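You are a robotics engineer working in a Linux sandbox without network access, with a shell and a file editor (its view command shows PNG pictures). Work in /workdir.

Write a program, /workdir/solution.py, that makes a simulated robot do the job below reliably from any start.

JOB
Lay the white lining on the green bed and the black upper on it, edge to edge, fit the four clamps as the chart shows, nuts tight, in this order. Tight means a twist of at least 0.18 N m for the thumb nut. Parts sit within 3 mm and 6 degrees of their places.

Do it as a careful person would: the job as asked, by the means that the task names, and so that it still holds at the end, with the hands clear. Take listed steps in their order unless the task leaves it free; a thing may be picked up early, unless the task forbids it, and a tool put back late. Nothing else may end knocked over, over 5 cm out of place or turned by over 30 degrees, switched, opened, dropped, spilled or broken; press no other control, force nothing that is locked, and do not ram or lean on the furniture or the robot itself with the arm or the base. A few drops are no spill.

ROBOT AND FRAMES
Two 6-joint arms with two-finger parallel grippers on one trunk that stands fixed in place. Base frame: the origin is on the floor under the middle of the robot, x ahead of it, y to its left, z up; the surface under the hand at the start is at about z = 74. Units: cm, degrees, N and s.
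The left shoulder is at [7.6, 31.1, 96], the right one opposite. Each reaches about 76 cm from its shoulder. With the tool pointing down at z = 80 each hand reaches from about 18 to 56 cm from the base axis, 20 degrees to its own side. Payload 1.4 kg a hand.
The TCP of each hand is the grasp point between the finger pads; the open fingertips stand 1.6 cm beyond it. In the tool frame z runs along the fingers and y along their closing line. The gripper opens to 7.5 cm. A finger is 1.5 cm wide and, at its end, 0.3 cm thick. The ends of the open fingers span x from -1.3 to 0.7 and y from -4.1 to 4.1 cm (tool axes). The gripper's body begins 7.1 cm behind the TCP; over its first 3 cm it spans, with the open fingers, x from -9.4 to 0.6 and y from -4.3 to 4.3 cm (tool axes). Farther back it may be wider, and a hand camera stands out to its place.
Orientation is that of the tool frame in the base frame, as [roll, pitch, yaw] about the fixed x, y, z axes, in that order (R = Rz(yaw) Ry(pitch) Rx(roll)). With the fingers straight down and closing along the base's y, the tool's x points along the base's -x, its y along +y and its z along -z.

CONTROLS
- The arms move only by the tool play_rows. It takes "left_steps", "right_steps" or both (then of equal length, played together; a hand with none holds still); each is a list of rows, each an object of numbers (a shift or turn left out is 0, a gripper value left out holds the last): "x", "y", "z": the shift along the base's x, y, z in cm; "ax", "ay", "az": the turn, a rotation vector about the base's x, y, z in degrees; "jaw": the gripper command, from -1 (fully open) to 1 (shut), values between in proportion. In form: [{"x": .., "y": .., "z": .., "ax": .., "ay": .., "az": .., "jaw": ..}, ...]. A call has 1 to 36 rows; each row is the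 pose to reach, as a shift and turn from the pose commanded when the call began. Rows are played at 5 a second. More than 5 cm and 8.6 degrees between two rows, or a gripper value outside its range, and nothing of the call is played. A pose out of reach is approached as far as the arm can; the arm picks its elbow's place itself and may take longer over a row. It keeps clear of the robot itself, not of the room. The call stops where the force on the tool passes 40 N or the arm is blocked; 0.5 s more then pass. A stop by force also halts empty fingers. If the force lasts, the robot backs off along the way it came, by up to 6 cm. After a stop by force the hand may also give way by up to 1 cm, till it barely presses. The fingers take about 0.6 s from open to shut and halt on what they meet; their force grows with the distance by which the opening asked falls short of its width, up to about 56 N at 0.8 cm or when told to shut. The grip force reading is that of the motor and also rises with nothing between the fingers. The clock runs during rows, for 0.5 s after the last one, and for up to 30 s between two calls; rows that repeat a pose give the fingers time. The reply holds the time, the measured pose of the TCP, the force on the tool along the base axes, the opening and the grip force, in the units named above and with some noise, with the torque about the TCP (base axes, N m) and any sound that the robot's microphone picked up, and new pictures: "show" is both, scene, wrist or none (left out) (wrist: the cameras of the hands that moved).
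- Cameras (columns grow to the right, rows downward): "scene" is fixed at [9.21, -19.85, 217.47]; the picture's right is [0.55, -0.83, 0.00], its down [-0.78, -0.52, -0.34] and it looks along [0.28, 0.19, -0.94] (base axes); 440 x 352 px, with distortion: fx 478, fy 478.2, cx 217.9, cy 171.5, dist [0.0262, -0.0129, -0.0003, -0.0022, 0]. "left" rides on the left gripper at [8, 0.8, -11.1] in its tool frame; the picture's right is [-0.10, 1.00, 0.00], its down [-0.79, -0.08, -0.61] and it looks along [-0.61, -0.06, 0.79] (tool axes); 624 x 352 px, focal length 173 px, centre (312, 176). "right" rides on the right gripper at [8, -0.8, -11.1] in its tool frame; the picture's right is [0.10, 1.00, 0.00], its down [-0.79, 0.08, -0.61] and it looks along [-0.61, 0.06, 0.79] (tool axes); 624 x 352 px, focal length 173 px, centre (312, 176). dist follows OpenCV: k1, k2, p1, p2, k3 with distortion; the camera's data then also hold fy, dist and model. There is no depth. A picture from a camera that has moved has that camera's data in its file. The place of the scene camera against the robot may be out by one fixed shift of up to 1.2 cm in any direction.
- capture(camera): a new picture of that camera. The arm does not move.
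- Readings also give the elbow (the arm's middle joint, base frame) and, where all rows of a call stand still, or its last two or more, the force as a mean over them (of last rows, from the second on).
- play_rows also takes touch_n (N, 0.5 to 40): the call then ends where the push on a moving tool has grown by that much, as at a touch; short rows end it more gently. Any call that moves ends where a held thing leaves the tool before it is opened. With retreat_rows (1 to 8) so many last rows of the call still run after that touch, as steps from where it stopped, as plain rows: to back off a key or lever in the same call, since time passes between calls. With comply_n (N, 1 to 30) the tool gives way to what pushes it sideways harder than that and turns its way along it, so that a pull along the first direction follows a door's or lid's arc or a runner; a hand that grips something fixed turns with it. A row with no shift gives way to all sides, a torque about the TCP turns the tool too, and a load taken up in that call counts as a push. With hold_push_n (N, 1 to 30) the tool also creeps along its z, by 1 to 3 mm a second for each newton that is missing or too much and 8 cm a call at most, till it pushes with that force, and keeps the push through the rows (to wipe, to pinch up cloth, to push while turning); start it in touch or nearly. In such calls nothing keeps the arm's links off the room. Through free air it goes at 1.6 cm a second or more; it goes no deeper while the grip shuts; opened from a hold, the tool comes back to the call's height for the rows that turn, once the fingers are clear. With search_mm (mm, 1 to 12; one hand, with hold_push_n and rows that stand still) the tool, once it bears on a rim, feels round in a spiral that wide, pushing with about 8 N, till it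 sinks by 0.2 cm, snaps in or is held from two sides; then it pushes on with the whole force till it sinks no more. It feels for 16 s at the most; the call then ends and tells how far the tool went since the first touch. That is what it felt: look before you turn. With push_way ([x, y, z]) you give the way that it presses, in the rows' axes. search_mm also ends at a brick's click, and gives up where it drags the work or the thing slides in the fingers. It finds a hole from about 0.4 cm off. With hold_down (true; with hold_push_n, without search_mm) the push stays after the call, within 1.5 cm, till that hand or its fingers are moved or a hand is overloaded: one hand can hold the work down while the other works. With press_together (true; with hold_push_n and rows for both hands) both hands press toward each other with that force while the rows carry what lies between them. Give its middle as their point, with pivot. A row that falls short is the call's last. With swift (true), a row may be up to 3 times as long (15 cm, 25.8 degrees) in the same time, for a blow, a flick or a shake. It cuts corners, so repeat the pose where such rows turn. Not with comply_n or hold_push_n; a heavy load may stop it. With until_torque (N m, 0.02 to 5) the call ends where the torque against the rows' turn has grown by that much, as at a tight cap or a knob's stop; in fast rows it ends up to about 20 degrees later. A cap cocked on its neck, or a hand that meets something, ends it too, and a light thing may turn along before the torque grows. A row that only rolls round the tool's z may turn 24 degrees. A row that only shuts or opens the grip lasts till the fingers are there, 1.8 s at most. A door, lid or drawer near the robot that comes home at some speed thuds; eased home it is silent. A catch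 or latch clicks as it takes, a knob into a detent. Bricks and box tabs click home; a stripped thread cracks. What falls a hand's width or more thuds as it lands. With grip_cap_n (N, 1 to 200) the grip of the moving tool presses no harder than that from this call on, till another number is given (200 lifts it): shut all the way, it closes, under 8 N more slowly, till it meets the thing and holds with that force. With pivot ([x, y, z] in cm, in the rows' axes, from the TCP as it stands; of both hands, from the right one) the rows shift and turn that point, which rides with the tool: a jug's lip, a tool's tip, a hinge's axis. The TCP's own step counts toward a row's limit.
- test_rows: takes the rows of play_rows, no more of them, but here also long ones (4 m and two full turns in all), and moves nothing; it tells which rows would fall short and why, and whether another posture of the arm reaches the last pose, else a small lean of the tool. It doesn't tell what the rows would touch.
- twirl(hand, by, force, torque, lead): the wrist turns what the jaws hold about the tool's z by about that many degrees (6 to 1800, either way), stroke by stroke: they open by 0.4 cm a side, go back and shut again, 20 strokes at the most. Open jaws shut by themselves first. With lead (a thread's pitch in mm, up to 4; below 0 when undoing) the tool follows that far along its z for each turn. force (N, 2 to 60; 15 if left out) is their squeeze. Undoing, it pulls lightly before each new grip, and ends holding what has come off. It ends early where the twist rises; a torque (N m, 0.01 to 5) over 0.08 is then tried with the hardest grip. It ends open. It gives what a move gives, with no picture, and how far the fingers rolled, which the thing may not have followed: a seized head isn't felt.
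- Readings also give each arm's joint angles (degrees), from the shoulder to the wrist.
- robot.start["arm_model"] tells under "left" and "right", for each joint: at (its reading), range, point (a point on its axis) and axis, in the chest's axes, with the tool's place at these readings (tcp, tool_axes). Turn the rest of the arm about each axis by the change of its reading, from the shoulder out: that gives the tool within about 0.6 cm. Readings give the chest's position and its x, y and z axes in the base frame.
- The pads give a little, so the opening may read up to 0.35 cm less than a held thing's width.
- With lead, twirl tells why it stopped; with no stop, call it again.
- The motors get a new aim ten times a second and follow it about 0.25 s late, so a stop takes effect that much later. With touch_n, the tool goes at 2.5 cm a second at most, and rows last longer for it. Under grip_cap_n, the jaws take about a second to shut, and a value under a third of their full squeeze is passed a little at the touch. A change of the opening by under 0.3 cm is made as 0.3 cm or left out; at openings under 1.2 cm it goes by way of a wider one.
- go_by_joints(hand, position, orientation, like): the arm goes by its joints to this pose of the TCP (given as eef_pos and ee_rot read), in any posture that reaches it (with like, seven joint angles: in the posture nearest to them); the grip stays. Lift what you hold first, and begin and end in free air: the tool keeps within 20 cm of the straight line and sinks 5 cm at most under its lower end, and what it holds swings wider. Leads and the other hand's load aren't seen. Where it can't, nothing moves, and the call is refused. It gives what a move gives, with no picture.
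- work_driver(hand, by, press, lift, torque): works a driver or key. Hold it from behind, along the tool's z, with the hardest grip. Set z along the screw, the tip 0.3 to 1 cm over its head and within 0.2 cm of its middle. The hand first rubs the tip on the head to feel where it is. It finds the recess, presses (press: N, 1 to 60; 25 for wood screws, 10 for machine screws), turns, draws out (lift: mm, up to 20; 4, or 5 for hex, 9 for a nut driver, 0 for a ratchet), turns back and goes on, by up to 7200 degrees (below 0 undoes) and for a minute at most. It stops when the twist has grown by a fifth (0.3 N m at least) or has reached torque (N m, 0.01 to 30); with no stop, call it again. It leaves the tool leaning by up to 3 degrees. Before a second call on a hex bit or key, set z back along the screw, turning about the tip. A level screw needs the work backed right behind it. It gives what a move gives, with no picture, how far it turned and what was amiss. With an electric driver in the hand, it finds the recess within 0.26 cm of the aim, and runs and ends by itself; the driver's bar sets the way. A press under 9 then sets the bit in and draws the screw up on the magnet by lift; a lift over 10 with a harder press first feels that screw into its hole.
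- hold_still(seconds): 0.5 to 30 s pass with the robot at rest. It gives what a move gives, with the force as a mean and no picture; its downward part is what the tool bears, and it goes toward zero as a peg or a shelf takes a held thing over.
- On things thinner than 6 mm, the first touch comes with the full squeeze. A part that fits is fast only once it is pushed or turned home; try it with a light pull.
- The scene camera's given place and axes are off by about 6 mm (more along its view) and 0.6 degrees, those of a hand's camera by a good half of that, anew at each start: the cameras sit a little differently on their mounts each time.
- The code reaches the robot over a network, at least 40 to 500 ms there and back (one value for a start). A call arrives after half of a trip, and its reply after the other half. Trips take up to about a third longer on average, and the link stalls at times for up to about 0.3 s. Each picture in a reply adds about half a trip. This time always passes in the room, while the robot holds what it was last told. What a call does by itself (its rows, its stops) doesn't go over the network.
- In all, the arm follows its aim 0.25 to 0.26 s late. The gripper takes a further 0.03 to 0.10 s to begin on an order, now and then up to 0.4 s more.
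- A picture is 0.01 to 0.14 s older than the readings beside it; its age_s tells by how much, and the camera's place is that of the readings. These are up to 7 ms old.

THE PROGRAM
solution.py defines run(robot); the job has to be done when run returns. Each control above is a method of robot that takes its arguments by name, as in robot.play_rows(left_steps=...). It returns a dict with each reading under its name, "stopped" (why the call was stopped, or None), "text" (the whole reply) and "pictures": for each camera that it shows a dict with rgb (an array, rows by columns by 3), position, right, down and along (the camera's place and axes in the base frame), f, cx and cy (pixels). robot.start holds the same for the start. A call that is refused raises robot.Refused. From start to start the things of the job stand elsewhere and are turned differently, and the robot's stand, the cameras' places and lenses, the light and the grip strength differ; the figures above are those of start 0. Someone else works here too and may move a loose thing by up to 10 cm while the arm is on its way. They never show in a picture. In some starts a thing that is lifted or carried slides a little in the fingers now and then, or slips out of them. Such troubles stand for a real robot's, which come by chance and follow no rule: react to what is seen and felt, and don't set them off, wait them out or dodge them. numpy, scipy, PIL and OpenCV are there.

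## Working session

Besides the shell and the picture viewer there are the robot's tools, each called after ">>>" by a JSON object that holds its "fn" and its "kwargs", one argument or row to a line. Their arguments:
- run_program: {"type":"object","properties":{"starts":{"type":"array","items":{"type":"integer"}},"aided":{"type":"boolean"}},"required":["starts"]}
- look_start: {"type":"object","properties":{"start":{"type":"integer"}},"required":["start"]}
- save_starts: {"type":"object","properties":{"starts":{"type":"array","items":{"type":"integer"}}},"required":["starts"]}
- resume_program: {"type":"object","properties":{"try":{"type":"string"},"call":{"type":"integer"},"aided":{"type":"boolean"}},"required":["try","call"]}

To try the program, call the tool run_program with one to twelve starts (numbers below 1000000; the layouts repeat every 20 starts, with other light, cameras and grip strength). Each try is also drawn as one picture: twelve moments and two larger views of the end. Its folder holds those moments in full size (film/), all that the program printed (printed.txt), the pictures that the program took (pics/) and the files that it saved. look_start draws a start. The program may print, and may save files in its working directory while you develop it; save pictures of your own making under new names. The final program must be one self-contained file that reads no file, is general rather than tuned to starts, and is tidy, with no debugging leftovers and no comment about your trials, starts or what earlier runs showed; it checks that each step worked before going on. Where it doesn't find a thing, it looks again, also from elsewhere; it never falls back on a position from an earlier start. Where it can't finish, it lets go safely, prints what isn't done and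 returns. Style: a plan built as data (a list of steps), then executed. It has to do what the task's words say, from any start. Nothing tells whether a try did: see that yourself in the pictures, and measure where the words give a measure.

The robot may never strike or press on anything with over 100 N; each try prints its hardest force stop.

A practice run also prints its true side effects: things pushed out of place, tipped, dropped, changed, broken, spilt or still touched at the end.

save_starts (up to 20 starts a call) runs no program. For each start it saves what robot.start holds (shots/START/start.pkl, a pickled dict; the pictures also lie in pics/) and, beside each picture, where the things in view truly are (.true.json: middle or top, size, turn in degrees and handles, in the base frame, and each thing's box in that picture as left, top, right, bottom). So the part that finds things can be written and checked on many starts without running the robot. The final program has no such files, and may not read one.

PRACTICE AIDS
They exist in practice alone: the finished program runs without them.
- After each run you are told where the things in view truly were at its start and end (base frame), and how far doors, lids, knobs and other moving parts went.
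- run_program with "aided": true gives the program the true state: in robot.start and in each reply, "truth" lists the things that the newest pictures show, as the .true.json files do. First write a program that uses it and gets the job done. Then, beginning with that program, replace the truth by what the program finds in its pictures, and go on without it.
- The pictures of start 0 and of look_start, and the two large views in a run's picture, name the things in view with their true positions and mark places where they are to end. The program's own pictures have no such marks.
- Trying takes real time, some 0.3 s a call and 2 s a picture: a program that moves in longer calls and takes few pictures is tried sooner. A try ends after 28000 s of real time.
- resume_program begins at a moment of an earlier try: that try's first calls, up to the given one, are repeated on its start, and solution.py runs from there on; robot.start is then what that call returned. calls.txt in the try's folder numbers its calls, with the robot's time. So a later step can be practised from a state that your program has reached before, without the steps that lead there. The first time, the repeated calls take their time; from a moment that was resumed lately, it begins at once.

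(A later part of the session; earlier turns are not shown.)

>>> {"fn": "run_program", "kwargs": {
  "starts": [219,220,221,222,223,224,225,226,227,228,229]
}}

```text
start 219: the program ran to its end; ended at 1108 s after 517 calls; force stops 0; side effects: none; picture: runs/083_start219/film.png
truly, at the start (base frame, cm): junior lining middle [30.2, 36.0, 74.1], its own corners [[38.5, 25.1, 74.1], [38.5, 46.9, 74.1], [20.4, 40.8, 74.1], [20.4, 31.2, 74.1]], 100% lying open; junior upper middle [30.2, -27.0, 74.2], its own corners [[38.5, -37.9, 74.2], [38.5, -16.1, 74.2], [20.4, -22.2, 74.2], [20.4, -31.8, 74.2]], 100% lying open; finger clamp middle [43.6, 27.4, 74.8], turned -140.0 degrees; finger clamp middle [66.9, 32.6, 74.8], turned 85.0 degrees; finger clamp middle [53.2, 32.0, 74.8], turned 73.0 degrees; finger clamp middle [49.8, 16.8, 74.8], turned -128.0 degrees; thumb nut middle [53.4, -37.0, 74.7], turned -170.0 degrees; thumb nut middle [50.0, -4.0, 74.7], turned -149.0 degrees; thumb nut middle [43.2, -23.2, 74.7], turned 151.0 degrees; thumb nut middle [49.3, -18.6, 74.7], turned -90.0 degrees; left insole middle [29.4, -48.7, 75.2], turned -90.0 degrees; left midsole middle [29.4, -58.5, 74.7], turned -90.0 degrees; side pad middle [44.5, -48.5, 74.4], turned -90.0 degrees; ball pad middle [44.5, -54.0, 74.4], turned -90.0 degrees; heel cushion middle [44.5, -60.0, 74.4], turned -90.0 degrees; left outsole middle [29.4, -69.0, 74.5], turned -90.0 degrees
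truly, at the end (base frame, cm): junior lining middle [33.7, 4.5, 75.2], its own corners [[42.1, -6.2, 75.2], [41.9, 15.6, 75.2], [24.0, 8.9, 75.2], [24.2, -0.4, 75.2]], 100% lying open; junior upper middle [33.8, 4.7, 75.5], its own corners [[42.2, -6.1, 75.4], [42.0, 15.7, 75.5], [24.0, 9.3, 75.4], [24.2, -0.1, 75.5]], 100% lying open; finger clamp middle [23.9, 12.7, 75.6], turned 128.0 degrees; finger clamp middle [23.8, -3.6, 75.6], turned -126.0 degrees; finger clamp middle [35.7, -6.9, 75.6], turned -101.0 degrees; finger clamp middle [35.7, 16.1, 75.6], turned 101.0 degrees; thumb nut middle [23.9, -3.5, 77.1], turned -178.0 degrees; thumb nut middle [35.8, 15.9, 77.1], turned 9.0 degrees; thumb nut middle [23.9, 12.5, 77.1], turned -135.0 degrees; thumb nut middle [35.8, -6.9, 77.1], turned -57.0 degrees; left insole middle [29.4, -48.7, 75.2], turned -90.0 degrees; left midsole middle [29.4, -58.5, 74.7], turned -90.0 degrees; side pad middle [44.5, -48.5, 74.4], turned -90.0 degrees; ball pad middle [44.5, -54.0, 74.4], turned -90.0 degrees; heel cushion middle [44.5, -60.0, 74.4], turned -90.0 degrees; shank middle [50.7, -54.0, 75.2], turned 0.0 degrees
Done: find the pallet.
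Done: find the chart.
Done: calibrate the left arm.
Done: calibrate the right arm.
Done: lay the lining.
Done: lay the upper.
Done: find the clamps and nuts.
Done: fit the heel left clamp.
Done: fit the heel right clamp.
Done: fit the toe left clamp.
Done: fit the toe right clamp.
Done: fit the heel left nut.
Done: fit the heel right nut.
Done: fit the toe left nut.
Done: fit the toe right nut.
Done: take the hands clear.

start 220: the program ran to its end; ended at 1093 s after 455 calls; force stops 1, the hardest at 40 N; side effects: none; picture: runs/083_start220/film.png
truly, at the start (base frame, cm): junior lining middle [40.2, 31.0, 74.1], its own corners [[48.5, 20.1, 74.1], [48.5, 41.9, 74.1], [30.4, 35.8, 74.1], [30.4, 26.2, 74.1]], 100% lying open; junior upper middle [40.2, -32.0, 74.2], its own corners [[48.5, -42.9, 74.2], [48.5, -21.1, 74.2], [30.4, -27.2, 74.2], [30.4, -36.8, 74.2]], 100% lying open; finger clamp middle [55.5, 37.8, 74.8], turned -83.0 degrees; finger clamp middle [68.3, 33.4, 74.8], turned -142.0 degrees; finger clamp middle [62.4, 7.2, 74.8], turned 144.0 degrees; finger clamp middle [54.7, 21.6, 74.8], turned -54.0 degrees; thumb nut middle [55.5, -23.7, 74.7], turned -59.0 degrees; thumb nut middle [59.7, -44.8, 74.7], turned -146.0 degrees; thumb nut middle [64.9, -9.5, 74.7], turned -104.0 degrees; thumb nut middle [52.1, -35.3, 74.7], turned 144.0 degrees
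truly, at the end (base frame, cm): junior lining middle [43.7, -0.5, 75.2], its own corners [[51.9, -11.4, 75.2], [52.0, 10.5, 75.2], [34.0, 4.1, 75.2], [34.0, -5.2, 75.2]], 100% lying open; junior upper middle [43.7, -0.5, 75.5], its own corners [[52.0, -11.5, 75.5], [51.9, 10.6, 75.5], [33.9, 4.1, 75.4], [34.0, -5.2, 75.5]], 100% lying open; finger clamp middle [45.7, 11.0, 75.6], turned 101.0 degrees; finger clamp middle [33.9, -8.6, 75.6], turned -127.0 degrees; finger clamp middle [33.8, 7.6, 75.6], turned 127.0 degrees; finger clamp middle [45.7, -12.0, 75.6], turned -99.0 degrees; thumb nut middle [45.8, 10.9, 77.1], turned 136.0 degrees; thumb nut middle [33.9, 7.5, 77.1], turned 80.0 degrees; thumb nut middle [33.9, -8.5, 77.1], turned -61.0 degrees; thumb nut middle [45.8, -11.9, 77.1], turned -177.0 degrees; left insole middle [39.3, -53.7, 75.2], turned -90.0 degrees; left midsole middle [39.3, -63.5, 74.7], turned -90.0 degrees; side pad middle [54.5, -53.5, 74.4], turned -90.0 degrees; ball pad middle [54.5, -59.0, 74.4], turned -90.0 degrees; left outsole middle [39.3, -74.0, 74.5], turned -90.0 degrees; heel cushion middle [54.5, -65.0, 74.4], turned -90.0 degrees
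Done: find the pallet.
Done: find the chart.
Done: calibrate the left arm.
Done: calibrate the right arm.
Done: lay the lining.
Done: lay the upper.
Done: find the clamps and nuts.
Done: fit the heel left clamp.
Done: fit the heel right clamp.
Done: fit the toe left clamp.
A clamp has slipped out of the fingers.
Done: fit the toe right clamp.
Done: fit the heel left nut.
Done: fit the heel right nut.
Done: fit the toe left nut.
Done: fit the toe right nut.
Done: take the hands clear.

start 221: the program ran to its end; ended at 1145 s after 547 calls; force stops 1, the hardest at 40 N; side effects: none; picture: runs/083_start221/film.png
truly, at the start (base frame, cm): junior lining middle [30.2, 31.0, 74.1], its own corners [[38.5, 20.1, 74.1], [38.5, 41.9, 74.1], [20.4, 35.8, 74.1], [20.4, 26.2, 74.1]], 100% lying open; junior upper middle [30.2, -32.0, 74.2], its own corners [[38.5, -42.9, 74.2], [38.5, -21.1, 74.2], [20.4, -27.2, 74.2], [20.4, -36.8, 74.2]], 100% lying open; finger clamp middle [63.4, 26.4, 74.8], turned -21.0 degrees; finger clamp middle [52.5, 20.3, 74.8], turned 63.0 degrees; finger clamp middle [51.6, 8.0, 74.8], turned -14.0 degrees; finger clamp middle [45.0, 29.9, 74.8], turned -57.0 degrees; thumb nut middle [41.8, -21.5, 74.7], turned 72.0 degrees; thumb nut middle [51.4, -5.9, 74.7], turned -49.0 degrees; thumb nut middle [43.7, -37.9, 74.7], turned 90.0 degrees; thumb nut middle [54.7, -39.3, 74.7], turned -81.0 degrees; chart middle [67.0, -1.8, 87.3], turned -92.0 degrees; left insole middle [29.3, -53.7, 75.2], turned -90.0 degrees; insole rest middle [29.3, -53.7, 74.5], turned -90.0 degrees
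truly, at the end (base frame, cm): junior lining middle [33.6, -0.4, 75.2], its own corners [[41.5, -11.4, 75.2], [42.2, 10.4, 75.2], [24.2, 4.2, 75.2], [23.8, -4.9, 75.2]], 100% lying open; junior upper middle [33.8, -0.6, 75.5], its own corners [[42.1, -11.5, 75.4], [42.1, 10.3, 75.5], [24.0, 4.1, 75.4], [24.1, -5.2, 75.4]], 100% lying open; finger clamp middle [23.8, -8.5, 75.6], turned -123.0 degrees; finger clamp middle [35.7, 11.0, 75.6], turned 101.0 degrees; finger clamp middle [35.7, -12.0, 75.6], turned -102.0 degrees; finger clamp middle [23.9, 7.7, 75.6], turned 128.0 degrees; thumb nut middle [35.8, 10.9, 77.1], turned 172.0 degrees; thumb nut middle [35.8, -11.9, 77.1], turned 142.0 degrees; thumb nut middle [23.9, 7.5, 77.1], turned 161.0 degrees; thumb nut middle [23.9, -8.5, 77.1], turned -93.0 degrees; left insole middle [29.3, -53.7, 75.2], turned -90.0 degrees; insole rest middle [29.3, -53.7, 74.5], turned -90.0 degrees; left midsole middle [29.3, -63.5, 74.7], turned -90.0 degrees; side pad middle [44.5, -53.5, 74.4], turned -90.0 degrees; ball pad middle [44.5, -59.0, 74.4], turned -90.0 degrees; heel cushion middle [44.5, -65.0, 74.4], turned -90.0 degrees
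Done: find the pallet.
Done: find the chart.
Done: calibrate the left arm.
Done: calibrate the right arm.
Done: lay the lining.
Done: lay the upper.
Done: find the clamps and nuts.
Done: fit the heel left clamp.
Done: fit the heel right clamp.
Done: fit the toe left clamp.
Done: fit the toe right clamp.
Done: fit the heel left nut.
Done: fit the heel right nut.
Done: fit the toe left nut.
Done: fit the toe right nut.
Done: take the hands clear.

start 222: the program ran to its end; ended at 143 s after 51 calls; force stops 0; side effects: none; picture: runs/083_start222/film.png
truly, at the start (base frame, cm): junior lining middle [40.2, 21.0, 74.1], its own corners [[48.5, 10.1, 74.1], [48.5, 31.9, 74.1], [30.4, 25.8, 74.1], [30.4, 16.2, 74.1]], 100% lying open; junior upper middle [40.2, -42.0, 74.2], its own corners [[48.5, -52.9, 74.2], [48.5, -31.1, 74.2], [30.4, -37.2, 74.2], [30.4, -46.8, 74.2]], 100% lying open; finger clamp middle [59.7, -0.6, 74.8], turned -104.0 degrees; finger clamp middle [53.9, 18.8, 74.8], turned 162.0 degrees; finger clamp middle [74.8, 23.6, 74.8], turned 68.0 degrees; finger clamp middle [58.4, 11.9, 74.8], turned 11.0 degrees; thumb nut middle [69.1, -46.5, 74.7], turned 69.0 degrees; thumb nut middle [55.6, -29.4, 74.7], turned -82.0 degrees; thumb nut middle [54.4, -52.5, 74.7], turned 59.0 degrees; thumb nut middle [59.7, -22.3, 74.7], turned -123.0 degrees
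truly, at the end (base frame, cm): junior lining middle [44.0, -10.0, 75.2], its own corners [[51.9, -21.1, 75.2], [52.0, 1.0, 75.1], [34.4, -5.6, 75.2], [34.3, -14.4, 75.2]], 100% lying open; junior upper middle [40.2, -42.0, 74.2], its own corners [[48.5, -52.9, 74.2], [48.5, -31.1, 74.2], [30.4, -37.2, 74.2], [30.4, -46.8, 74.2]], 100% lying open; finger clamp middle [59.7, -0.6, 74.8], turned -104.0 degrees; finger clamp middle [53.9, 18.8, 74.8], turned 162.0 degrees; finger clamp middle [74.8, 23.6, 74.8], turned 68.0 degrees; finger clamp middle [58.4, 11.9, 74.8], turned 11.0 degrees; thumb nut middle [69.1, -46.5, 74.7], turned 69.0 degrees; thumb nut middle [55.6, -29.4, 74.7], turned -82.0 degrees; thumb nut middle [54.4, -52.5, 74.7], turned 59.0 degrees; thumb nut middle [59.7, -22.3, 74.7], turned -123.0 degrees; left insole middle [39.4, -63.6, 75.2], turned -90.0 degrees; left midsole middle [39.4, -73.4, 74.7], turned -90.0 degrees; side pad middle [54.5, -63.5, 74.4], turned -90.0 degrees; ball pad middle [54.5, -69.0, 74.4], turned -90.0 degrees
Done: find the pallet.
Done: find the chart.
Done: calibrate the left arm.
Done: calibrate the right arm.
Giving up, as the left arm can't reach [ 39. -10.  85.].
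Not done: lay the lining; lay the upper; find the clamps and nuts; fit the heel left clamp; fit the heel right clamp; fit the toe left clamp; fit the toe right clamp; fit the heel left nut; fit the heel right nut; fit the toe left nut; fit the toe right nut; take the hands clear.

start 223: the program ran to its end; ended at 505 s after 202 calls; force stops 0; side effects: none; picture: runs/083_start223/film.png
truly, at the start (base frame, cm): junior lining middle [40.2, 31.0, 74.1], its own corners [[48.5, 20.1, 74.1], [48.5, 41.9, 74.1], [30.4, 35.8, 74.1], [30.4, 26.2, 74.1]], 100% lying open; junior upper middle [40.2, -32.0, 74.2], its own corners [[48.5, -42.9, 74.2], [48.5, -21.1, 74.2], [30.4, -27.2, 74.2], [30.4, -36.8, 74.2]], 100% lying open; finger clamp middle [58.0, 8.2, 74.8], turned 61.0 degrees; finger clamp middle [52.8, 32.3, 74.8], turned 101.0 degrees; finger clamp middle [76.4, 34.3, 74.8], turned -61.0 degrees; finger clamp middle [62.8, 34.7, 74.8], turned -92.0 degrees; thumb nut middle [38.6, -46.8, 74.7], turned -60.0 degrees; thumb nut middle [58.1, -18.2, 74.7], turned -63.0 degrees; thumb nut middle [59.8, -31.9, 74.7], turned -108.0 degrees; thumb nut middle [54.5, -37.0, 74.7], turned 166.0 degrees; left insole middle [39.3, -53.7, 75.2], turned -90.0 degrees; insole rest middle [39.3, -53.7, 74.5], turned -90.0 degrees; side pad middle [54.5, -53.5, 74.4], turned -90.0 degrees
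truly, at the end (base frame, cm): junior lining middle [43.7, -0.4, 75.2], its own corners [[51.9, -11.1, 75.2], [52.0, 10.4, 75.2], [34.0, 4.3, 75.2], [33.9, -5.1, 75.2]], 100% lying open; junior upper middle [43.8, -0.6, 75.5], its own corners [[51.9, -11.7, 75.5], [52.1, 10.3, 75.7], [34.1, 4.2, 75.5], [34.0, -5.1, 75.5]], 100% lying open; finger clamp middle [45.7, -12.0, 75.6], turned -100.0 degrees; finger clamp middle [45.7, 11.0, 75.6], turned 101.0 degrees; finger clamp middle [76.4, 34.3, 74.8], turned -61.0 degrees; finger clamp middle [33.8, 7.6, 75.6], turned 127.0 degrees; thumb nut middle [38.6, -46.8, 74.7], turned -60.0 degrees; thumb nut middle [58.1, -18.2, 74.7], turned -63.0 degrees; thumb nut middle [59.8, -31.9, 74.7], turned -108.0 degrees; thumb nut middle [54.5, -37.0, 74.7], turned 166.0 degrees; left insole middle [39.3, -53.7, 75.2], turned -90.0 degrees; insole rest middle [39.3, -53.7, 74.5], turned -90.0 degrees; left midsole middle [39.3, -63.5, 74.7], turned -90.0 degrees; side pad middle [54.5, -53.5, 74.4], turned -90.0 degrees; left outsole middle [39.3, -74.0, 74.5], turned -90.0 degrees
Done: find the pallet.
Done: find the chart.
Done: calibrate the left arm.
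Done: calibrate the right arm.
Done: lay the lining.
Done: lay the upper.
Done: find the clamps and nuts.
Done: fit the heel left clamp.
Done: fit the heel right clamp.
Done: fit the toe left clamp.
Giving up, as no clamp can be brought onto this stud.
Not done: fit the toe right clamp; fit the heel left nut; fit the heel right nut; fit the toe left nut; fit the toe right nut; take the hands clear.

start 224: the program ran to its end; ended at 1019 s after 427 calls; force stops 0; side effects: none; picture: runs/083_start224/film.png
truly, at the start (base frame, cm): junior lining middle [30.2, 21.0, 74.1], its own corners [[38.5, 10.1, 74.1], [38.5, 31.9, 74.1], [20.4, 25.8, 74.1], [20.4, 16.2, 74.1]], 100% lying open; junior upper middle [30.2, -42.0, 74.2], its own corners [[38.5, -52.9, 74.2], [38.5, -31.1, 74.2], [20.4, -37.2, 74.2], [20.4, -46.8, 74.2]], 100% lying open; finger clamp middle [50.9, 13.8, 74.8], turned -56.0 degrees; finger clamp middle [46.2, 6.6, 74.8], turned -24.0 degrees; finger clamp middle [49.3, -0.3, 74.8], turned 155.0 degrees; finger clamp middle [52.3, 25.5, 74.8], turned -8.0 degrees; thumb nut middle [53.3, -43.4, 74.7], turned -58.0 degrees; thumb nut middle [42.9, -50.1, 74.7], turned 81.0 degrees; thumb nut middle [45.1, -32.4, 74.7], turned -63.0 degrees; thumb nut middle [44.7, -44.1, 74.7], turned 134.0 degrees; left insole middle [29.3, -63.7, 75.2], turned -90.0 degrees; left midsole middle [29.3, -73.5, 74.7], turned -90.0 degrees; side pad middle [44.5, -63.5, 74.4], turned -90.0 degrees; ball pad middle [44.5, -69.0, 74.4], turned -90.0 degrees; left outsole middle [29.3, -84.0, 74.5], turned -90.0 degrees; heel cushion middle [44.5, -75.0, 74.4], turned -90.0 degrees
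truly, at the end (base frame, cm): junior lining middle [33.6, -10.6, 75.2], its own corners [[41.9, -21.4, 75.2], [41.6, 0.4, 75.2], [23.9, -6.2, 75.2], [23.9, -15.3, 75.2]], 100% lying open; junior upper middle [33.6, -10.5, 75.5], its own corners [[41.8, -21.4, 75.4], [41.9, 0.4, 75.5], [23.9, -5.9, 75.4], [23.9, -15.2, 75.5]], 100% lying open; finger clamp middle [23.9, -18.6, 75.6], turned -129.0 degrees; finger clamp middle [23.9, -2.4, 75.6], turned 128.0 degrees; finger clamp middle [35.7, 1.0, 75.6], turned 101.0 degrees; finger clamp middle [35.8, -22.0, 75.6], turned -103.0 degrees; thumb nut middle [23.9, -18.5, 77.1], turned 65.0 degrees; thumb nut middle [23.9, -2.5, 77.1], turned 159.0 degrees; thumb nut middle [35.8, 0.9, 77.1], turned 133.0 degrees; thumb nut middle [35.8, -21.9, 77.1], turned -125.0 degrees; left insole middle [29.3, -63.7, 75.2], turned -90.0 degrees; side pad middle [44.5, -63.5, 74.4], turned -90.0 degrees; left midsole middle [29.3, -73.5, 74.7], turned -90.0 degrees; ball pad middle [44.5, -69.0, 74.4], turned -90.0 degrees; shank middle [50.7, -69.0, 75.2], turned 0.0 degrees; shank rest middle [50.7, -69.0, 74.5], turned -90.0 degrees
Done: find the pallet.
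Done: find the chart.
Done: calibrate the left arm.
Done: calibrate the right arm.
Done: lay the lining.
Done: lay the upper.
Done: find the clamps and nuts.
Done: fit the heel left clamp.
Done: fit the heel right clamp.
Done: fit the toe left clamp.
Done: fit the toe right clamp.
Done: fit the heel left nut.
Done: fit the heel right nut.
Done: fit the toe left nut.
Done: fit the toe right nut.
Done: take the hands clear.

start 225: the program ran to its end; ended at 1131 s after 453 calls; force stops 0; side effects: none; picture: runs/083_start225/film.png
truly, at the start (base frame, cm): junior lining middle [30.2, 31.0, 74.1], its own corners [[38.5, 20.1, 74.1], [38.5, 41.9, 74.1], [20.4, 35.8, 74.1], [20.4, 26.2, 74.1]], 100% lying open; junior upper middle [30.2, -32.0, 74.2], its own corners [[38.5, -42.9, 74.2], [38.5, -21.1, 74.2], [20.4, -27.2, 74.2], [20.4, -36.8, 74.2]], 100% lying open; finger clamp middle [47.4, 28.2, 74.8], turned -158.0 degrees; finger clamp middle [60.1, 33.9, 74.8], turned -39.0 degrees; finger clamp middle [50.2, 11.6, 74.8], turned 162.0 degrees; finger clamp middle [51.6, 35.3, 74.8], turned -139.0 degrees; thumb nut middle [46.7, -6.4, 74.7], turned 44.0 degrees; thumb nut middle [50.3, -41.6, 74.7], turned -121.0 degrees; thumb nut middle [48.7, -30.0, 74.7], turned -43.0 degrees; thumb nut middle [50.4, -24.3, 74.7], turned 163.0 degrees; chart middle [66.7, -1.2, 87.3], turned -86.0 degrees
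truly, at the end (base frame, cm): junior lining middle [33.6, -0.4, 75.2], its own corners [[41.7, -11.3, 75.2], [42.1, 10.3, 75.2], [24.1, 4.1, 75.2], [24.0, -5.1, 75.2]], 100% lying open; junior upper middle [33.6, -0.4, 75.5], its own corners [[41.8, -11.4, 75.5], [42.0, 10.5, 75.5], [23.9, 4.4, 75.4], [23.8, -5.0, 75.5]], 100% lying open; finger clamp middle [23.9, 7.7, 75.6], turned 128.0 degrees; finger clamp middle [35.7, -11.9, 75.6], turned -100.0 degrees; finger clamp middle [35.7, 11.0, 75.6], turned 101.0 degrees; finger clamp middle [23.9, -8.6, 75.6], turned -129.0 degrees; thumb nut middle [35.8, 10.9, 77.1], turned 97.0 degrees; thumb nut middle [23.9, 7.5, 77.1], turned -103.0 degrees; thumb nut middle [23.9, -8.5, 77.1], turned 24.0 degrees; thumb nut middle [35.8, -11.9, 77.1], turned -157.0 degrees; left insole middle [29.4, -53.7, 75.2], turned -90.0 degrees; insole rest middle [29.3, -53.7, 74.5], turned -90.0 degrees; side pad middle [44.5, -53.5, 74.4], turned -90.0 degrees; left midsole middle [29.4, -63.5, 74.7], turned -90.0 degrees; ball pad middle [44.5, -59.0, 74.4], turned -90.0 degrees; shank middle [50.7, -59.0, 75.2], turned 0.0 degrees
Done: find the pallet.
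Done: find the chart.
Done: calibrate the left arm.
Done: calibrate the right arm.
Done: lay the lining.
Done: lay the upper.
Done: find the clamps and nuts.
Done: fit the heel left clamp.
Done: fit the heel right clamp.
Done: fit the toe left clamp.
Done: fit the toe right clamp.
Done: fit the heel left nut.
Done: fit the heel right nut.
A nut has slipped out of the fingers.
Done: fit the toe left nut.
Done: fit the toe right nut.
Done: take the hands clear.

start 226: the program ran to its end; ended at 1125 s after 454 calls; force stops 0; side effects: none; picture: runs/083_start226/film.png
truly, at the start (base frame, cm): junior lining middle [35.2, 31.0, 74.1], its own corners [[43.5, 20.1, 74.1], [43.5, 41.9, 74.1], [25.4, 35.8, 74.1], [25.4, 26.2, 74.1]], 100% lying open; junior upper middle [35.2, -32.0, 74.2], its own corners [[43.5, -42.9, 74.2], [43.5, -21.1, 74.2], [25.4, -27.2, 74.2], [25.4, -36.8, 74.2]], 100% lying open; finger clamp middle [54.3, 26.6, 74.8], turned 153.0 degrees; finger clamp middle [56.5, 4.0, 74.8], turned 73.0 degrees; finger clamp middle [48.0, 29.6, 74.8], turned -98.0 degrees; finger clamp middle [58.1, 13.2, 74.8], turned 94.0 degrees; thumb nut middle [62.1, -36.5, 74.7], turned -95.0 degrees; thumb nut middle [54.3, -10.9, 74.7], turned -20.0 degrees; thumb nut middle [58.5, -28.2, 74.7], turned 129.0 degrees; thumb nut middle [53.5, -28.3, 74.7], turned -175.0 degrees; left insole middle [34.3, -53.7, 75.2], turned -90.0 degrees; left midsole middle [34.3, -63.5, 74.7], turned -90.0 degrees; side pad middle [49.5, -53.5, 74.4], turned -90.0 degrees; ball pad middle [49.5, -59.0, 74.4], turned -90.0 degrees; left outsole middle [34.3, -74.0, 74.5], turned -90.0 degrees; heel cushion middle [49.5, -65.0, 74.4], turned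 -90.0 degrees
truly, at the end (base frame, cm): junior lining middle [38.7, -0.5, 75.2], its own corners [[46.8, -11.3, 75.2], [47.1, 10.2, 75.2], [29.1, 4.2, 75.2], [28.9, -5.2, 75.2]], 100% lying open; junior upper middle [38.7, -0.5, 75.5], its own corners [[46.7, -11.7, 75.5], [47.2, 10.2, 75.5], [29.0, 4.4, 75.4], [28.8, -5.0, 75.5]], 100% lying open; finger clamp middle [28.8, -8.5, 75.6], turned -127.0 degrees; finger clamp middle [28.9, 7.5, 75.6], turned 128.0 degrees; finger clamp middle [40.7, 11.0, 75.6], turned 100.0 degrees; finger clamp middle [40.7, -12.0, 75.6], turned -100.0 degrees; thumb nut middle [28.9, -8.5, 77.1], turned 3.0 degrees; thumb nut middle [40.8, 10.9, 77.1], turned 170.0 degrees; thumb nut middle [28.9, 7.5, 77.1], turned -107.0 degrees; thumb nut middle [40.8, -11.9, 77.1], turned -32.0 degrees; left insole middle [34.3, -53.7, 75.2], turned -90.0 degrees; left midsole middle [34.3, -63.5, 74.7], turned -90.0 degrees; side pad middle [49.5, -53.5, 74.4], turned -90.0 degrees; ball pad middle [49.5, -59.0, 74.4], turned -90.0 degrees; heel cushion middle [49.5, -65.0, 74.4], turned -90.0 degrees; left outsole middle [34.3, -74.0, 74.5], turned -90.0 degrees
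Done: find the pallet.
Done: find the chart.
Done: calibrate the left arm.
Done: calibrate the right arm.
Done: lay the lining.
Done: lay the upper.
Done: find the clamps and nuts.
Done: fit the heel left clamp.
Done: fit the heel right clamp.
Done: fit the toe left clamp.
Done: fit the toe right clamp.
Done: fit the heel left nut.
Done: fit the heel right nut.
Done: fit the toe left nut.
Done: fit the toe right nut.
Done: take the hands clear.

start 227: the program ran to its end; ended at 1025 s after 425 calls; force stops 0; side effects: none; picture: runs/083_start227/film.png
truly, at the start (base frame, cm): junior lining middle [35.2, 26.0, 74.1], its own corners [[43.5, 15.1, 74.1], [43.5, 36.9, 74.1], [25.4, 30.8, 74.1], [25.4, 21.2, 74.1]], 100% lying open; junior upper middle [35.2, -37.0, 74.2], its own corners [[43.5, -47.9, 74.2], [43.5, -26.1, 74.2], [25.4, -32.2, 74.2], [25.4, -41.8, 74.2]], 100% lying open; finger clamp middle [49.7, 18.2, 74.8], turned -6.0 degrees; finger clamp middle [55.3, 12.1, 74.8], turned 151.0 degrees; finger clamp middle [53.5, 28.5, 74.8], turned 158.0 degrees; finger clamp middle [55.9, -10.2, 74.8], turned -102.0 degrees; thumb nut middle [70.8, -33.3, 74.7], turned -28.0 degrees; thumb nut middle [55.9, -37.7, 74.7], turned -115.0 degrees; thumb nut middle [47.4, -46.4, 74.7], turned 154.0 degrees; thumb nut middle [56.7, -20.7, 74.7], turned 149.0 degrees; left insole middle [34.3, -58.7, 75.2], turned -90.0 degrees; insole rest middle [34.3, -58.7, 74.5], turned -90.0 degrees; chart middle [70.4, -5.5, 87.3], turned -90.0 degrees
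truly, at the end (base frame, cm): junior lining middle [38.7, -5.5, 75.2], its own corners [[46.9, -16.3, 75.2], [47.1, 5.2, 75.2], [29.0, -0.9, 75.2], [28.9, -10.2, 75.2]], 100% lying open; junior upper middle [38.8, -5.4, 75.5], its own corners [[46.7, -16.6, 75.4], [47.4, 5.2, 75.5], [29.2, -0.4, 75.4], [28.9, -9.8, 75.5]], 100% lying open; finger clamp middle [28.9, -13.5, 75.6], turned -128.0 degrees; finger clamp middle [40.7, 6.0, 75.6], turned 101.0 degrees; finger clamp middle [28.9, 2.7, 75.6], turned 128.0 degrees; finger clamp middle [40.7, -17.0, 75.6], turned -100.0 degrees; thumb nut middle [28.9, -13.5, 77.1], turned 125.0 degrees; thumb nut middle [28.9, 2.5, 77.1], turned -20.0 degrees; thumb nut middle [40.8, 5.9, 77.1], turned -84.0 degrees; thumb nut middle [40.8, -16.9, 77.1], turned 137.0 degrees; left insole middle [34.3, -58.7, 75.2], turned -90.0 degrees; insole rest middle [34.3, -58.7, 74.5], turned -90.0 degrees; left midsole middle [34.3, -68.5, 74.7], turned -90.0 degrees; side pad middle [49.5, -58.5, 74.4], turned -90.0 degrees; ball pad middle [49.5, -64.0, 74.4], turned -90.0 degrees; shank middle [55.7, -64.0, 75.2], turned 0.0 degrees
Done: find the pallet.
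Done: find the chart.
Done: calibrate the left arm.
Done: calibrate the right arm.
Done: lay the lining.
The upper may be more than 3 mm from its place.
Done: lay the upper.
Done: find the clamps and nuts.
Done: fit the heel left clamp.
Done: fit the heel right clamp.
Done: fit the toe left clamp.
Done: fit the toe right clamp.
Done: fit the heel left nut.
Done: fit the heel right nut.
Done: fit the toe left nut.
Done: fit the toe right nut.
Done: take the hands clear.

start 228: the program ran to its end; ended at 1141 s after 436 calls; force stops 1, the hardest at 40 N; side effects: none; picture: runs/083_start228/film.png
truly, at the start (base frame, cm): junior lining middle [30.2, 21.0, 74.1], its own corners [[38.5, 10.1, 74.1], [38.5, 31.9, 74.1], [20.4, 25.8, 74.1], [20.4, 16.2, 74.1]], 100% lying open; junior upper middle [30.2, -42.0, 74.2], its own corners [[38.5, -52.9, 74.2], [38.5, -31.1, 74.2], [20.4, -37.2, 74.2], [20.4, -46.8, 74.2]], 100% lying open; finger clamp middle [49.1, 12.5, 74.8], turned -64.0 degrees; finger clamp middle [41.6, 10.3, 74.8], turned -83.0 degrees; finger clamp middle [46.8, 24.3, 74.8], turned -72.0 degrees; finger clamp middle [52.4, 0.7, 74.8], turned 100.0 degrees; thumb nut middle [55.9, -41.1, 74.7], turned 1.0 degrees; thumb nut middle [45.5, -54.0, 74.7], turned -179.0 degrees; thumb nut middle [52.0, -28.5, 74.7], turned -19.0 degrees; thumb nut middle [49.3, -43.6, 74.7], turned 54.0 degrees; chart middle [66.7, -12.1, 87.3], turned -92.0 degrees
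truly, at the end (base frame, cm): junior lining middle [33.7, -10.5, 75.2], its own corners [[41.9, -21.4, 75.2], [42.1, 0.3, 75.2], [24.0, -5.9, 75.2], [23.9, -15.2, 75.2]], 100% lying open; junior upper middle [33.8, -10.5, 75.5], its own corners [[41.8, -21.6, 75.5], [42.3, 0.3, 75.5], [24.2, -5.5, 75.4], [23.9, -14.9, 75.5]], 100% lying open; finger clamp middle [23.9, -18.6, 75.6], turned -127.0 degrees; finger clamp middle [35.7, -22.0, 75.6], turned -101.0 degrees; finger clamp middle [35.7, 1.0, 75.6], turned 101.0 degrees; finger clamp middle [23.8, -2.4, 75.6], turned 126.0 degrees; thumb nut middle [23.9, -18.5, 77.1], turned -180.0 degrees; thumb nut middle [35.8, -21.9, 77.1], turned -115.0 degrees; thumb nut middle [23.9, -2.5, 77.1], turned 143.0 degrees; thumb nut middle [35.8, 0.9, 77.1], turned -133.0 degrees; left insole middle [29.3, -63.7, 75.2], turned -90.0 degrees; side pad middle [44.5, -63.5, 74.4], turned -90.0 degrees; left midsole middle [29.3, -73.5, 74.7], turned -90.0 degrees; ball pad middle [44.5, -69.0, 74.4], turned -90.0 degrees; shank middle [50.7, -69.0, 75.2], turned 0.0 degrees; shank rest middle [50.7, -69.0, 74.5], turned -90.0 degrees
Done: find the pallet.
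Done: find the chart.
Done: calibrate the left arm.
Done: calibrate the right arm.
Done: lay the lining.
Done: lay the upper.
Done: find the clamps and nuts.
Done: fit the heel left clamp.
Done: fit the heel right clamp.
Done: fit the toe left clamp.
Done: fit the toe right clamp.
Done: fit the heel left nut.
Done: fit the heel right nut.
Done: fit the toe left nut.
Done: fit the toe right nut.
Done: take the hands clear.

start 229: the program ran to its end; ended at 1255 s after 487 calls; force stops 0; side effects: none; picture: runs/083_start229/film.png
truly, at the start (base frame, cm): junior lining middle [35.2, 31.0, 74.1], its own corners [[43.5, 20.1, 74.1], [43.5, 41.9, 74.1], [25.4, 35.8, 74.1], [25.4, 26.2, 74.1]], 100% lying open; junior upper middle [35.2, -32.0, 74.2], its own corners [[43.5, -42.9, 74.2], [43.5, -21.1, 74.2], [25.4, -27.2, 74.2], [25.4, -36.8, 74.2]], 100% lying open; finger clamp middle [73.6, 35.1, 74.8], turned -17.0 degrees; finger clamp middle [52.3, 24.2, 74.8], turned 68.0 degrees; finger clamp middle [62.3, 30.8, 74.8], turned -13.0 degrees; finger clamp middle [55.2, -0.3, 74.8], turned 108.0 degrees; thumb nut middle [46.5, -19.7, 74.7], turned -112.0 degrees; thumb nut middle [54.7, -12.5, 74.7], turned -142.0 degrees; thumb nut middle [63.6, -32.8, 74.7], turned 15.0 degrees; thumb nut middle [55.8, -18.6, 74.7], turned 140.0 degrees; left insole middle [34.3, -53.7, 75.2], turned -90.0 degrees; left midsole middle [34.3, -63.5, 74.7], turned -90.0 degrees; side pad middle [49.5, -53.5, 74.4], turned -90.0 degrees; ball pad middle [49.5, -59.0, 74.4], turned -90.0 degrees; left outsole middle [34.3, -74.0, 74.5], turned -90.0 degrees; heel cushion middle [49.5, -65.0, 74.4], turned -90.0 degrees
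truly, at the end (base frame, cm): junior lining middle [38.7, -0.5, 75.2], its own corners [[46.7, -11.4, 75.2], [47.1, 10.3, 75.2], [29.1, 4.1, 75.2], [28.9, -5.1, 75.2]], 100% lying open; junior upper middle [38.7, -0.6, 75.5], its own corners [[46.9, -11.6, 75.5], [47.0, 10.3, 75.5], [28.9, 4.2, 75.4], [28.9, -5.2, 75.4]], 100% lying open; finger clamp middle [28.9, -8.5, 75.6], turned -127.0 degrees; finger clamp middle [40.7, 11.0, 75.6], turned 100.0 degrees; finger clamp middle [40.7, -12.0, 75.6], turned -101.0 degrees; finger clamp middle [28.8, 7.6, 75.6], turned 128.0 degrees; thumb nut middle [40.8, 10.9, 77.1], turned -124.0 degrees; thumb nut middle [40.8, -11.9, 77.1], turned 63.0 degrees; thumb nut middle [28.9, -8.5, 77.1], turned -167.0 degrees; thumb nut middle [28.9, 7.5, 77.1], turned 14.0 degrees; left insole middle [34.3, -53.7, 75.2], turned -90.0 degrees; left midsole middle [34.3, -63.5, 74.7], turned -90.0 degrees; side pad middle [49.5, -53.5, 74.4], turned -90.0 degrees; ball pad middle [49.5, -59.0, 74.4], turned -90.0 degrees; left outsole middle [34.3, -74.0, 74.5], turned -90.0 degrees; heel cushion middle [49.5, -65.0, 74.4], turned -90.0 degrees
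Done: find the pallet.
Done: find the chart.
Done: calibrate the left arm.
Done: calibrate the right arm.
Done: lay the lining.
Done: lay the upper.
Done: find the clamps and nuts.
Done: fit the heel left clamp.
Done: fit the heel right clamp.
Done: fit the toe left clamp.
Done: fit the toe right clamp.
Done: fit the heel left nut.
Done: fit the heel right nut.
Done: fit the toe left nut.
Done: fit the toe right nut.
Done: take the hands clear.
```

```bash
cd /workdir; cat src/40_motion.py
```

```text
# ---------------------------------------------------------------- motion

MOST_ROWS = 36
WRIST, LEVEL_WRIST = [3, 4, 5], [0, 3, 5]


class Trouble(Exception):
    """A step can't be carried out."""


def jaw_for(gap):
    return float(np.clip(1 - 2 * gap / FULL_GAP, -1, 1))


def row_to(aim, start, gap):
    step = difference(aim, start) / np.r_[1, 1, 1, DEG, DEG, DEG]
    row = dict(zip(("x", "y", "z", "ax", "ay", "az"), map(float, step)))
    return row if gap is None else dict(row, jaw=jaw_for(gap))


def between(first, last, stride, swing=7 * DEG):
    """Poses on the straight way from first (left out) to last."""
    step = difference(last, first)
    count = int(np.ceil(max(np.linalg.norm(step[:3]) / stride,
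                            np.linalg.norm(step[3:]) / swing, 1)))
    return [nudged(first, step * (k + 1) / count) for k in range(count)]


class Rig:
    """Both arms, moved in true poses."""

    def __init__(self, robot):
        self.robot = robot
        self.arms = {side: Arm(robot.start, side) for side in SIDES}
        self.reply = robot.start

    def read(self, reply):
        self.reply = reply
        for arm in self.arms.values():
            arm.read(reply)

    def play(self, tracks, gap=None, hold=0, show="none", **options):
        """Plays for each arm a list of aims, as its motors read them. True if all were reached."""
        length = max(len(aims) for aims in tracks.values()) + hold
        tracks = {arm: aims + aims[-1:] * (length - len(aims)) for arm, aims in tracks.items()}
        for first in range(0, length, MOST_ROWS):
            for arm, aims in tracks.items():
                options[arm.side + "_steps"] = [
                    row_to(aim, arm.aim, gap) for aim in aims[first:first + MOST_ROWS]]
                arm.aim = aims[:first + MOST_ROWS][-1]
            last = first + MOST_ROWS >= length
            reply = self.robot.play_rows(show=show if last else "none", **options)
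            self.read(reply)
            short = re.search(r"out of reach.*?row (\d+)", reply["text"])
            if short or reply["stopped"]:
                for arm, aims in tracks.items():
                    arm.lose_aim(reply, None if reply["stopped"]
                                 else aims[first + int(short[1]) - 1])
                return False
            if "hold_push_n" in options:
                for arm in tracks:
                    arm.follow_push(options["hold_push_n"])
        return True

    def route(self, arm, goals, stride, swift=False):
        """Aims that lead through the goals on straight lines, each ahead by its joints' lag.

        Also gives how far each joint runs after its last reversal.
        """
        joints, lag, last = arm.joints, arm.lag, arm.tool
        aims, runs = [arm.aim], np.zeros(6)
        for goal in goals:
            for tool in between(last, goal, stride, (22 if swift else 7) * DEG):
                ahead, reached = arm.solve(tool, joints)
                if not reached or arm.margin(ahead) < DEG:
                    raise Trouble("the %s arm can't reach %s" % (arm.side, tool[:3, 3].round()))
                step = ahead - joints
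                runs = np.where(runs * step > 0, runs + step, step)
                wanted = np.sign(step) * arm.friction(ahead)
                stuck = (np.abs(runs) < 0.6 * DEG) & (lag * wanted > wanted ** 2)
                share = np.clip(np.abs(runs) / (0.12 * DEG), 0, 1) * ~stuck
                lag = lag + share * (wanted - lag)
                joints = ahead
                aim = arm.chain(joints + lag)[0]
                aims += between(aims[-1], aim, 4.9, (25 if swift else 8.4) * DEG)
            last = goal
        return aims[1:], runs

    def go_both(self, goals, stride=3.5, pressing=False, hold=1, **options):
        routes = {arm: self.route(arm, poses, stride, options.get("swift", False))
                  for arm, poses in goals.items()}
        arrived = self.play({arm: aims for arm, (aims, _) in routes.items()}, hold=hold, **options)
        if arrived and not pressing:
            for arm, (_, runs) in routes.items():
                arm.infer_aim(runs)
        return arrived

    def go(self, arm, *goals, **options):
        return self.go_both({arm: goals}, **options)

    def trim(self, arm, goal, held=np.eye(4), joints=WRIST, within=0.07, tries=5, **options):
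        """Sets a frame on the hand over its goal with three light joints; the rest stay stuck."""
        for attempt in range(tries + 1):
            tool, points, axes = arm.true_chain(arm.joints, arm.play)
            frame = tool @ held
            miss = difference(goal, frame)[[0, 1, 5]]
            if np.hypot(*miss[:2]) < within and abs(miss[2]) < within / 9:
                return True
            if attempt == tries:
                return False
            slopes = np.hstack([cross(axes, frame[:3, 3] - points), axes])[:, [0, 1, 5]]
            step = np.zeros(6)
            step[joints] = np.linalg.solve(slopes[joints].T, miss)
            step *= np.linalg.norm(slopes * [1, 1, 9], axis=1) * np.abs(step) > 0.6 * within
            way = np.sign(step)
            slack = np.maximum(arm.friction(arm.joints) - way * arm.lag, 0)
            aim = arm.chain(arm.joints + arm.lag + step + way * slack)[0]
            self.play({arm: between(arm.aim, aim, 0.6)}, **options)

    def tap(self, arm, goal, held):
        """Lifts a frame on the hand a little and sets it down on its goal, as finely as can be.

        The shoulder alone lifts and lowers it, so its way is known. Meanwhile the wrist's joints
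        run up to their angles, always from the same side, so their friction is always the same.
        """
        tool, points, axes = arm.true_chain(arm.joints, arm.play)
        frame = tool @ held
        slopes = np.hstack([cross(axes, frame[:3, 3] - points), axes])[:, [0, 1, 2, 5]]
        joints, friction = arm.joints.copy(), arm.friction(arm.joints)
        joints[[1] + WRIST] += np.linalg.solve(slopes[[1] + WRIST].T,
                                               difference(goal, frame)[[0, 1, 2, 5]])
        lever = -slopes[1, 2]
        up = -friction[1] - 0.4 * DEG - 0.4 / lever
        down = friction[1] + max(0.5 / lever, 0.75 * DEG)
        joints[WRIST] += friction[WRIST]
        aims = [np.r_[arm.joints[0], joints[1] + up, arm.joints[2:]]]
        for shoulder, wrist in ((up, -2.4), (up, -2.4), (up, -1.2), (up, 0), (0, 0),
                                (down / 2, 0), (down, 0)):
            aims.append(joints + np.r_[0, shoulder, 0, [wrist * DEG] * 3])
        self.play({arm: [arm.chain(aim)[0] for aim in aims]}, swift=True)

    def press(self, arm, goal, force, stride=0.6, **options):
        """Lowers the hand onto something at the goal, and makes its joints push straight down."""
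        aims = self.route(arm, [shifted(goal, -0.25 * UP)], stride)[0]
        joints = arm.solve(aims[-1], arm.joints, arm.chain)[0]
        tool, points, axes = arm.chain(joints)
        levers = cross(axes, (tool @ FINGERTIPS)[:3, 3] - points) @ UP
        aims += between(tool, arm.chain(joints - force * levers / JOINT_STIFFNESS)[0], stride)
        return self.play({arm: aims}, hold=1, **options)

    def stay(self, arm, **options):
        return self.play({arm: [arm.aim]}, **options)

    def relax(self, arm, gap=None):
        """Takes back the push of a hand that leans on something; then its fingers may open."""
        self.play({arm: between(arm.aim, arm.read_pose, 0.7)})
        if gap is not None:
            self.stay(arm, hold=1, gap=gap)

    def open_slowly(self, arm, gap, rows):
        steps = [{"jaw": jaw_for(part)} for part in np.linspace(arm.gap, gap, rows + 1)[1:]]
        self.read(self.robot.play_rows(**{arm.side + "_steps": steps}))

    def view(self, arm):
        picture = self.reply["pictures"].get(arm.side)
        if picture is None:
            picture = self.robot.capture(camera=arm.side)["pictures"][arm.side]
        return View(picture, *arm.expected_camera(), arm.true_mount, arm.gap)

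    def see_fingers(self, arm, view):
        """Learns from the fingers in this view where the camera sits on the hand."""
        world = view.camera, view.covariance
        view.camera, view.covariance = arm.true_mount, arm.covariance[MOUNT, MOUNT]
        fingers = Body(np.eye(4), finger_outline(arm.gap), "dark", masked=False)
        reaches = (3, 2.5) if arm.finger_sightings else (12, 8, 4, 2.5)
        mount, information = fit(view, [fingers], reaches)
        view.camera, view.covariance = world
        if fingers.match > 0.7:
            floor = np.diag([0.04 ** 2] * 3 + [(0.3 * DEG) ** 2] * 3)
            weight = information @ np.linalg.inv(np.eye(6) + floor @ information)
            arm.finger_sightings.append((mount, weight))
            arm.calibrate()
```

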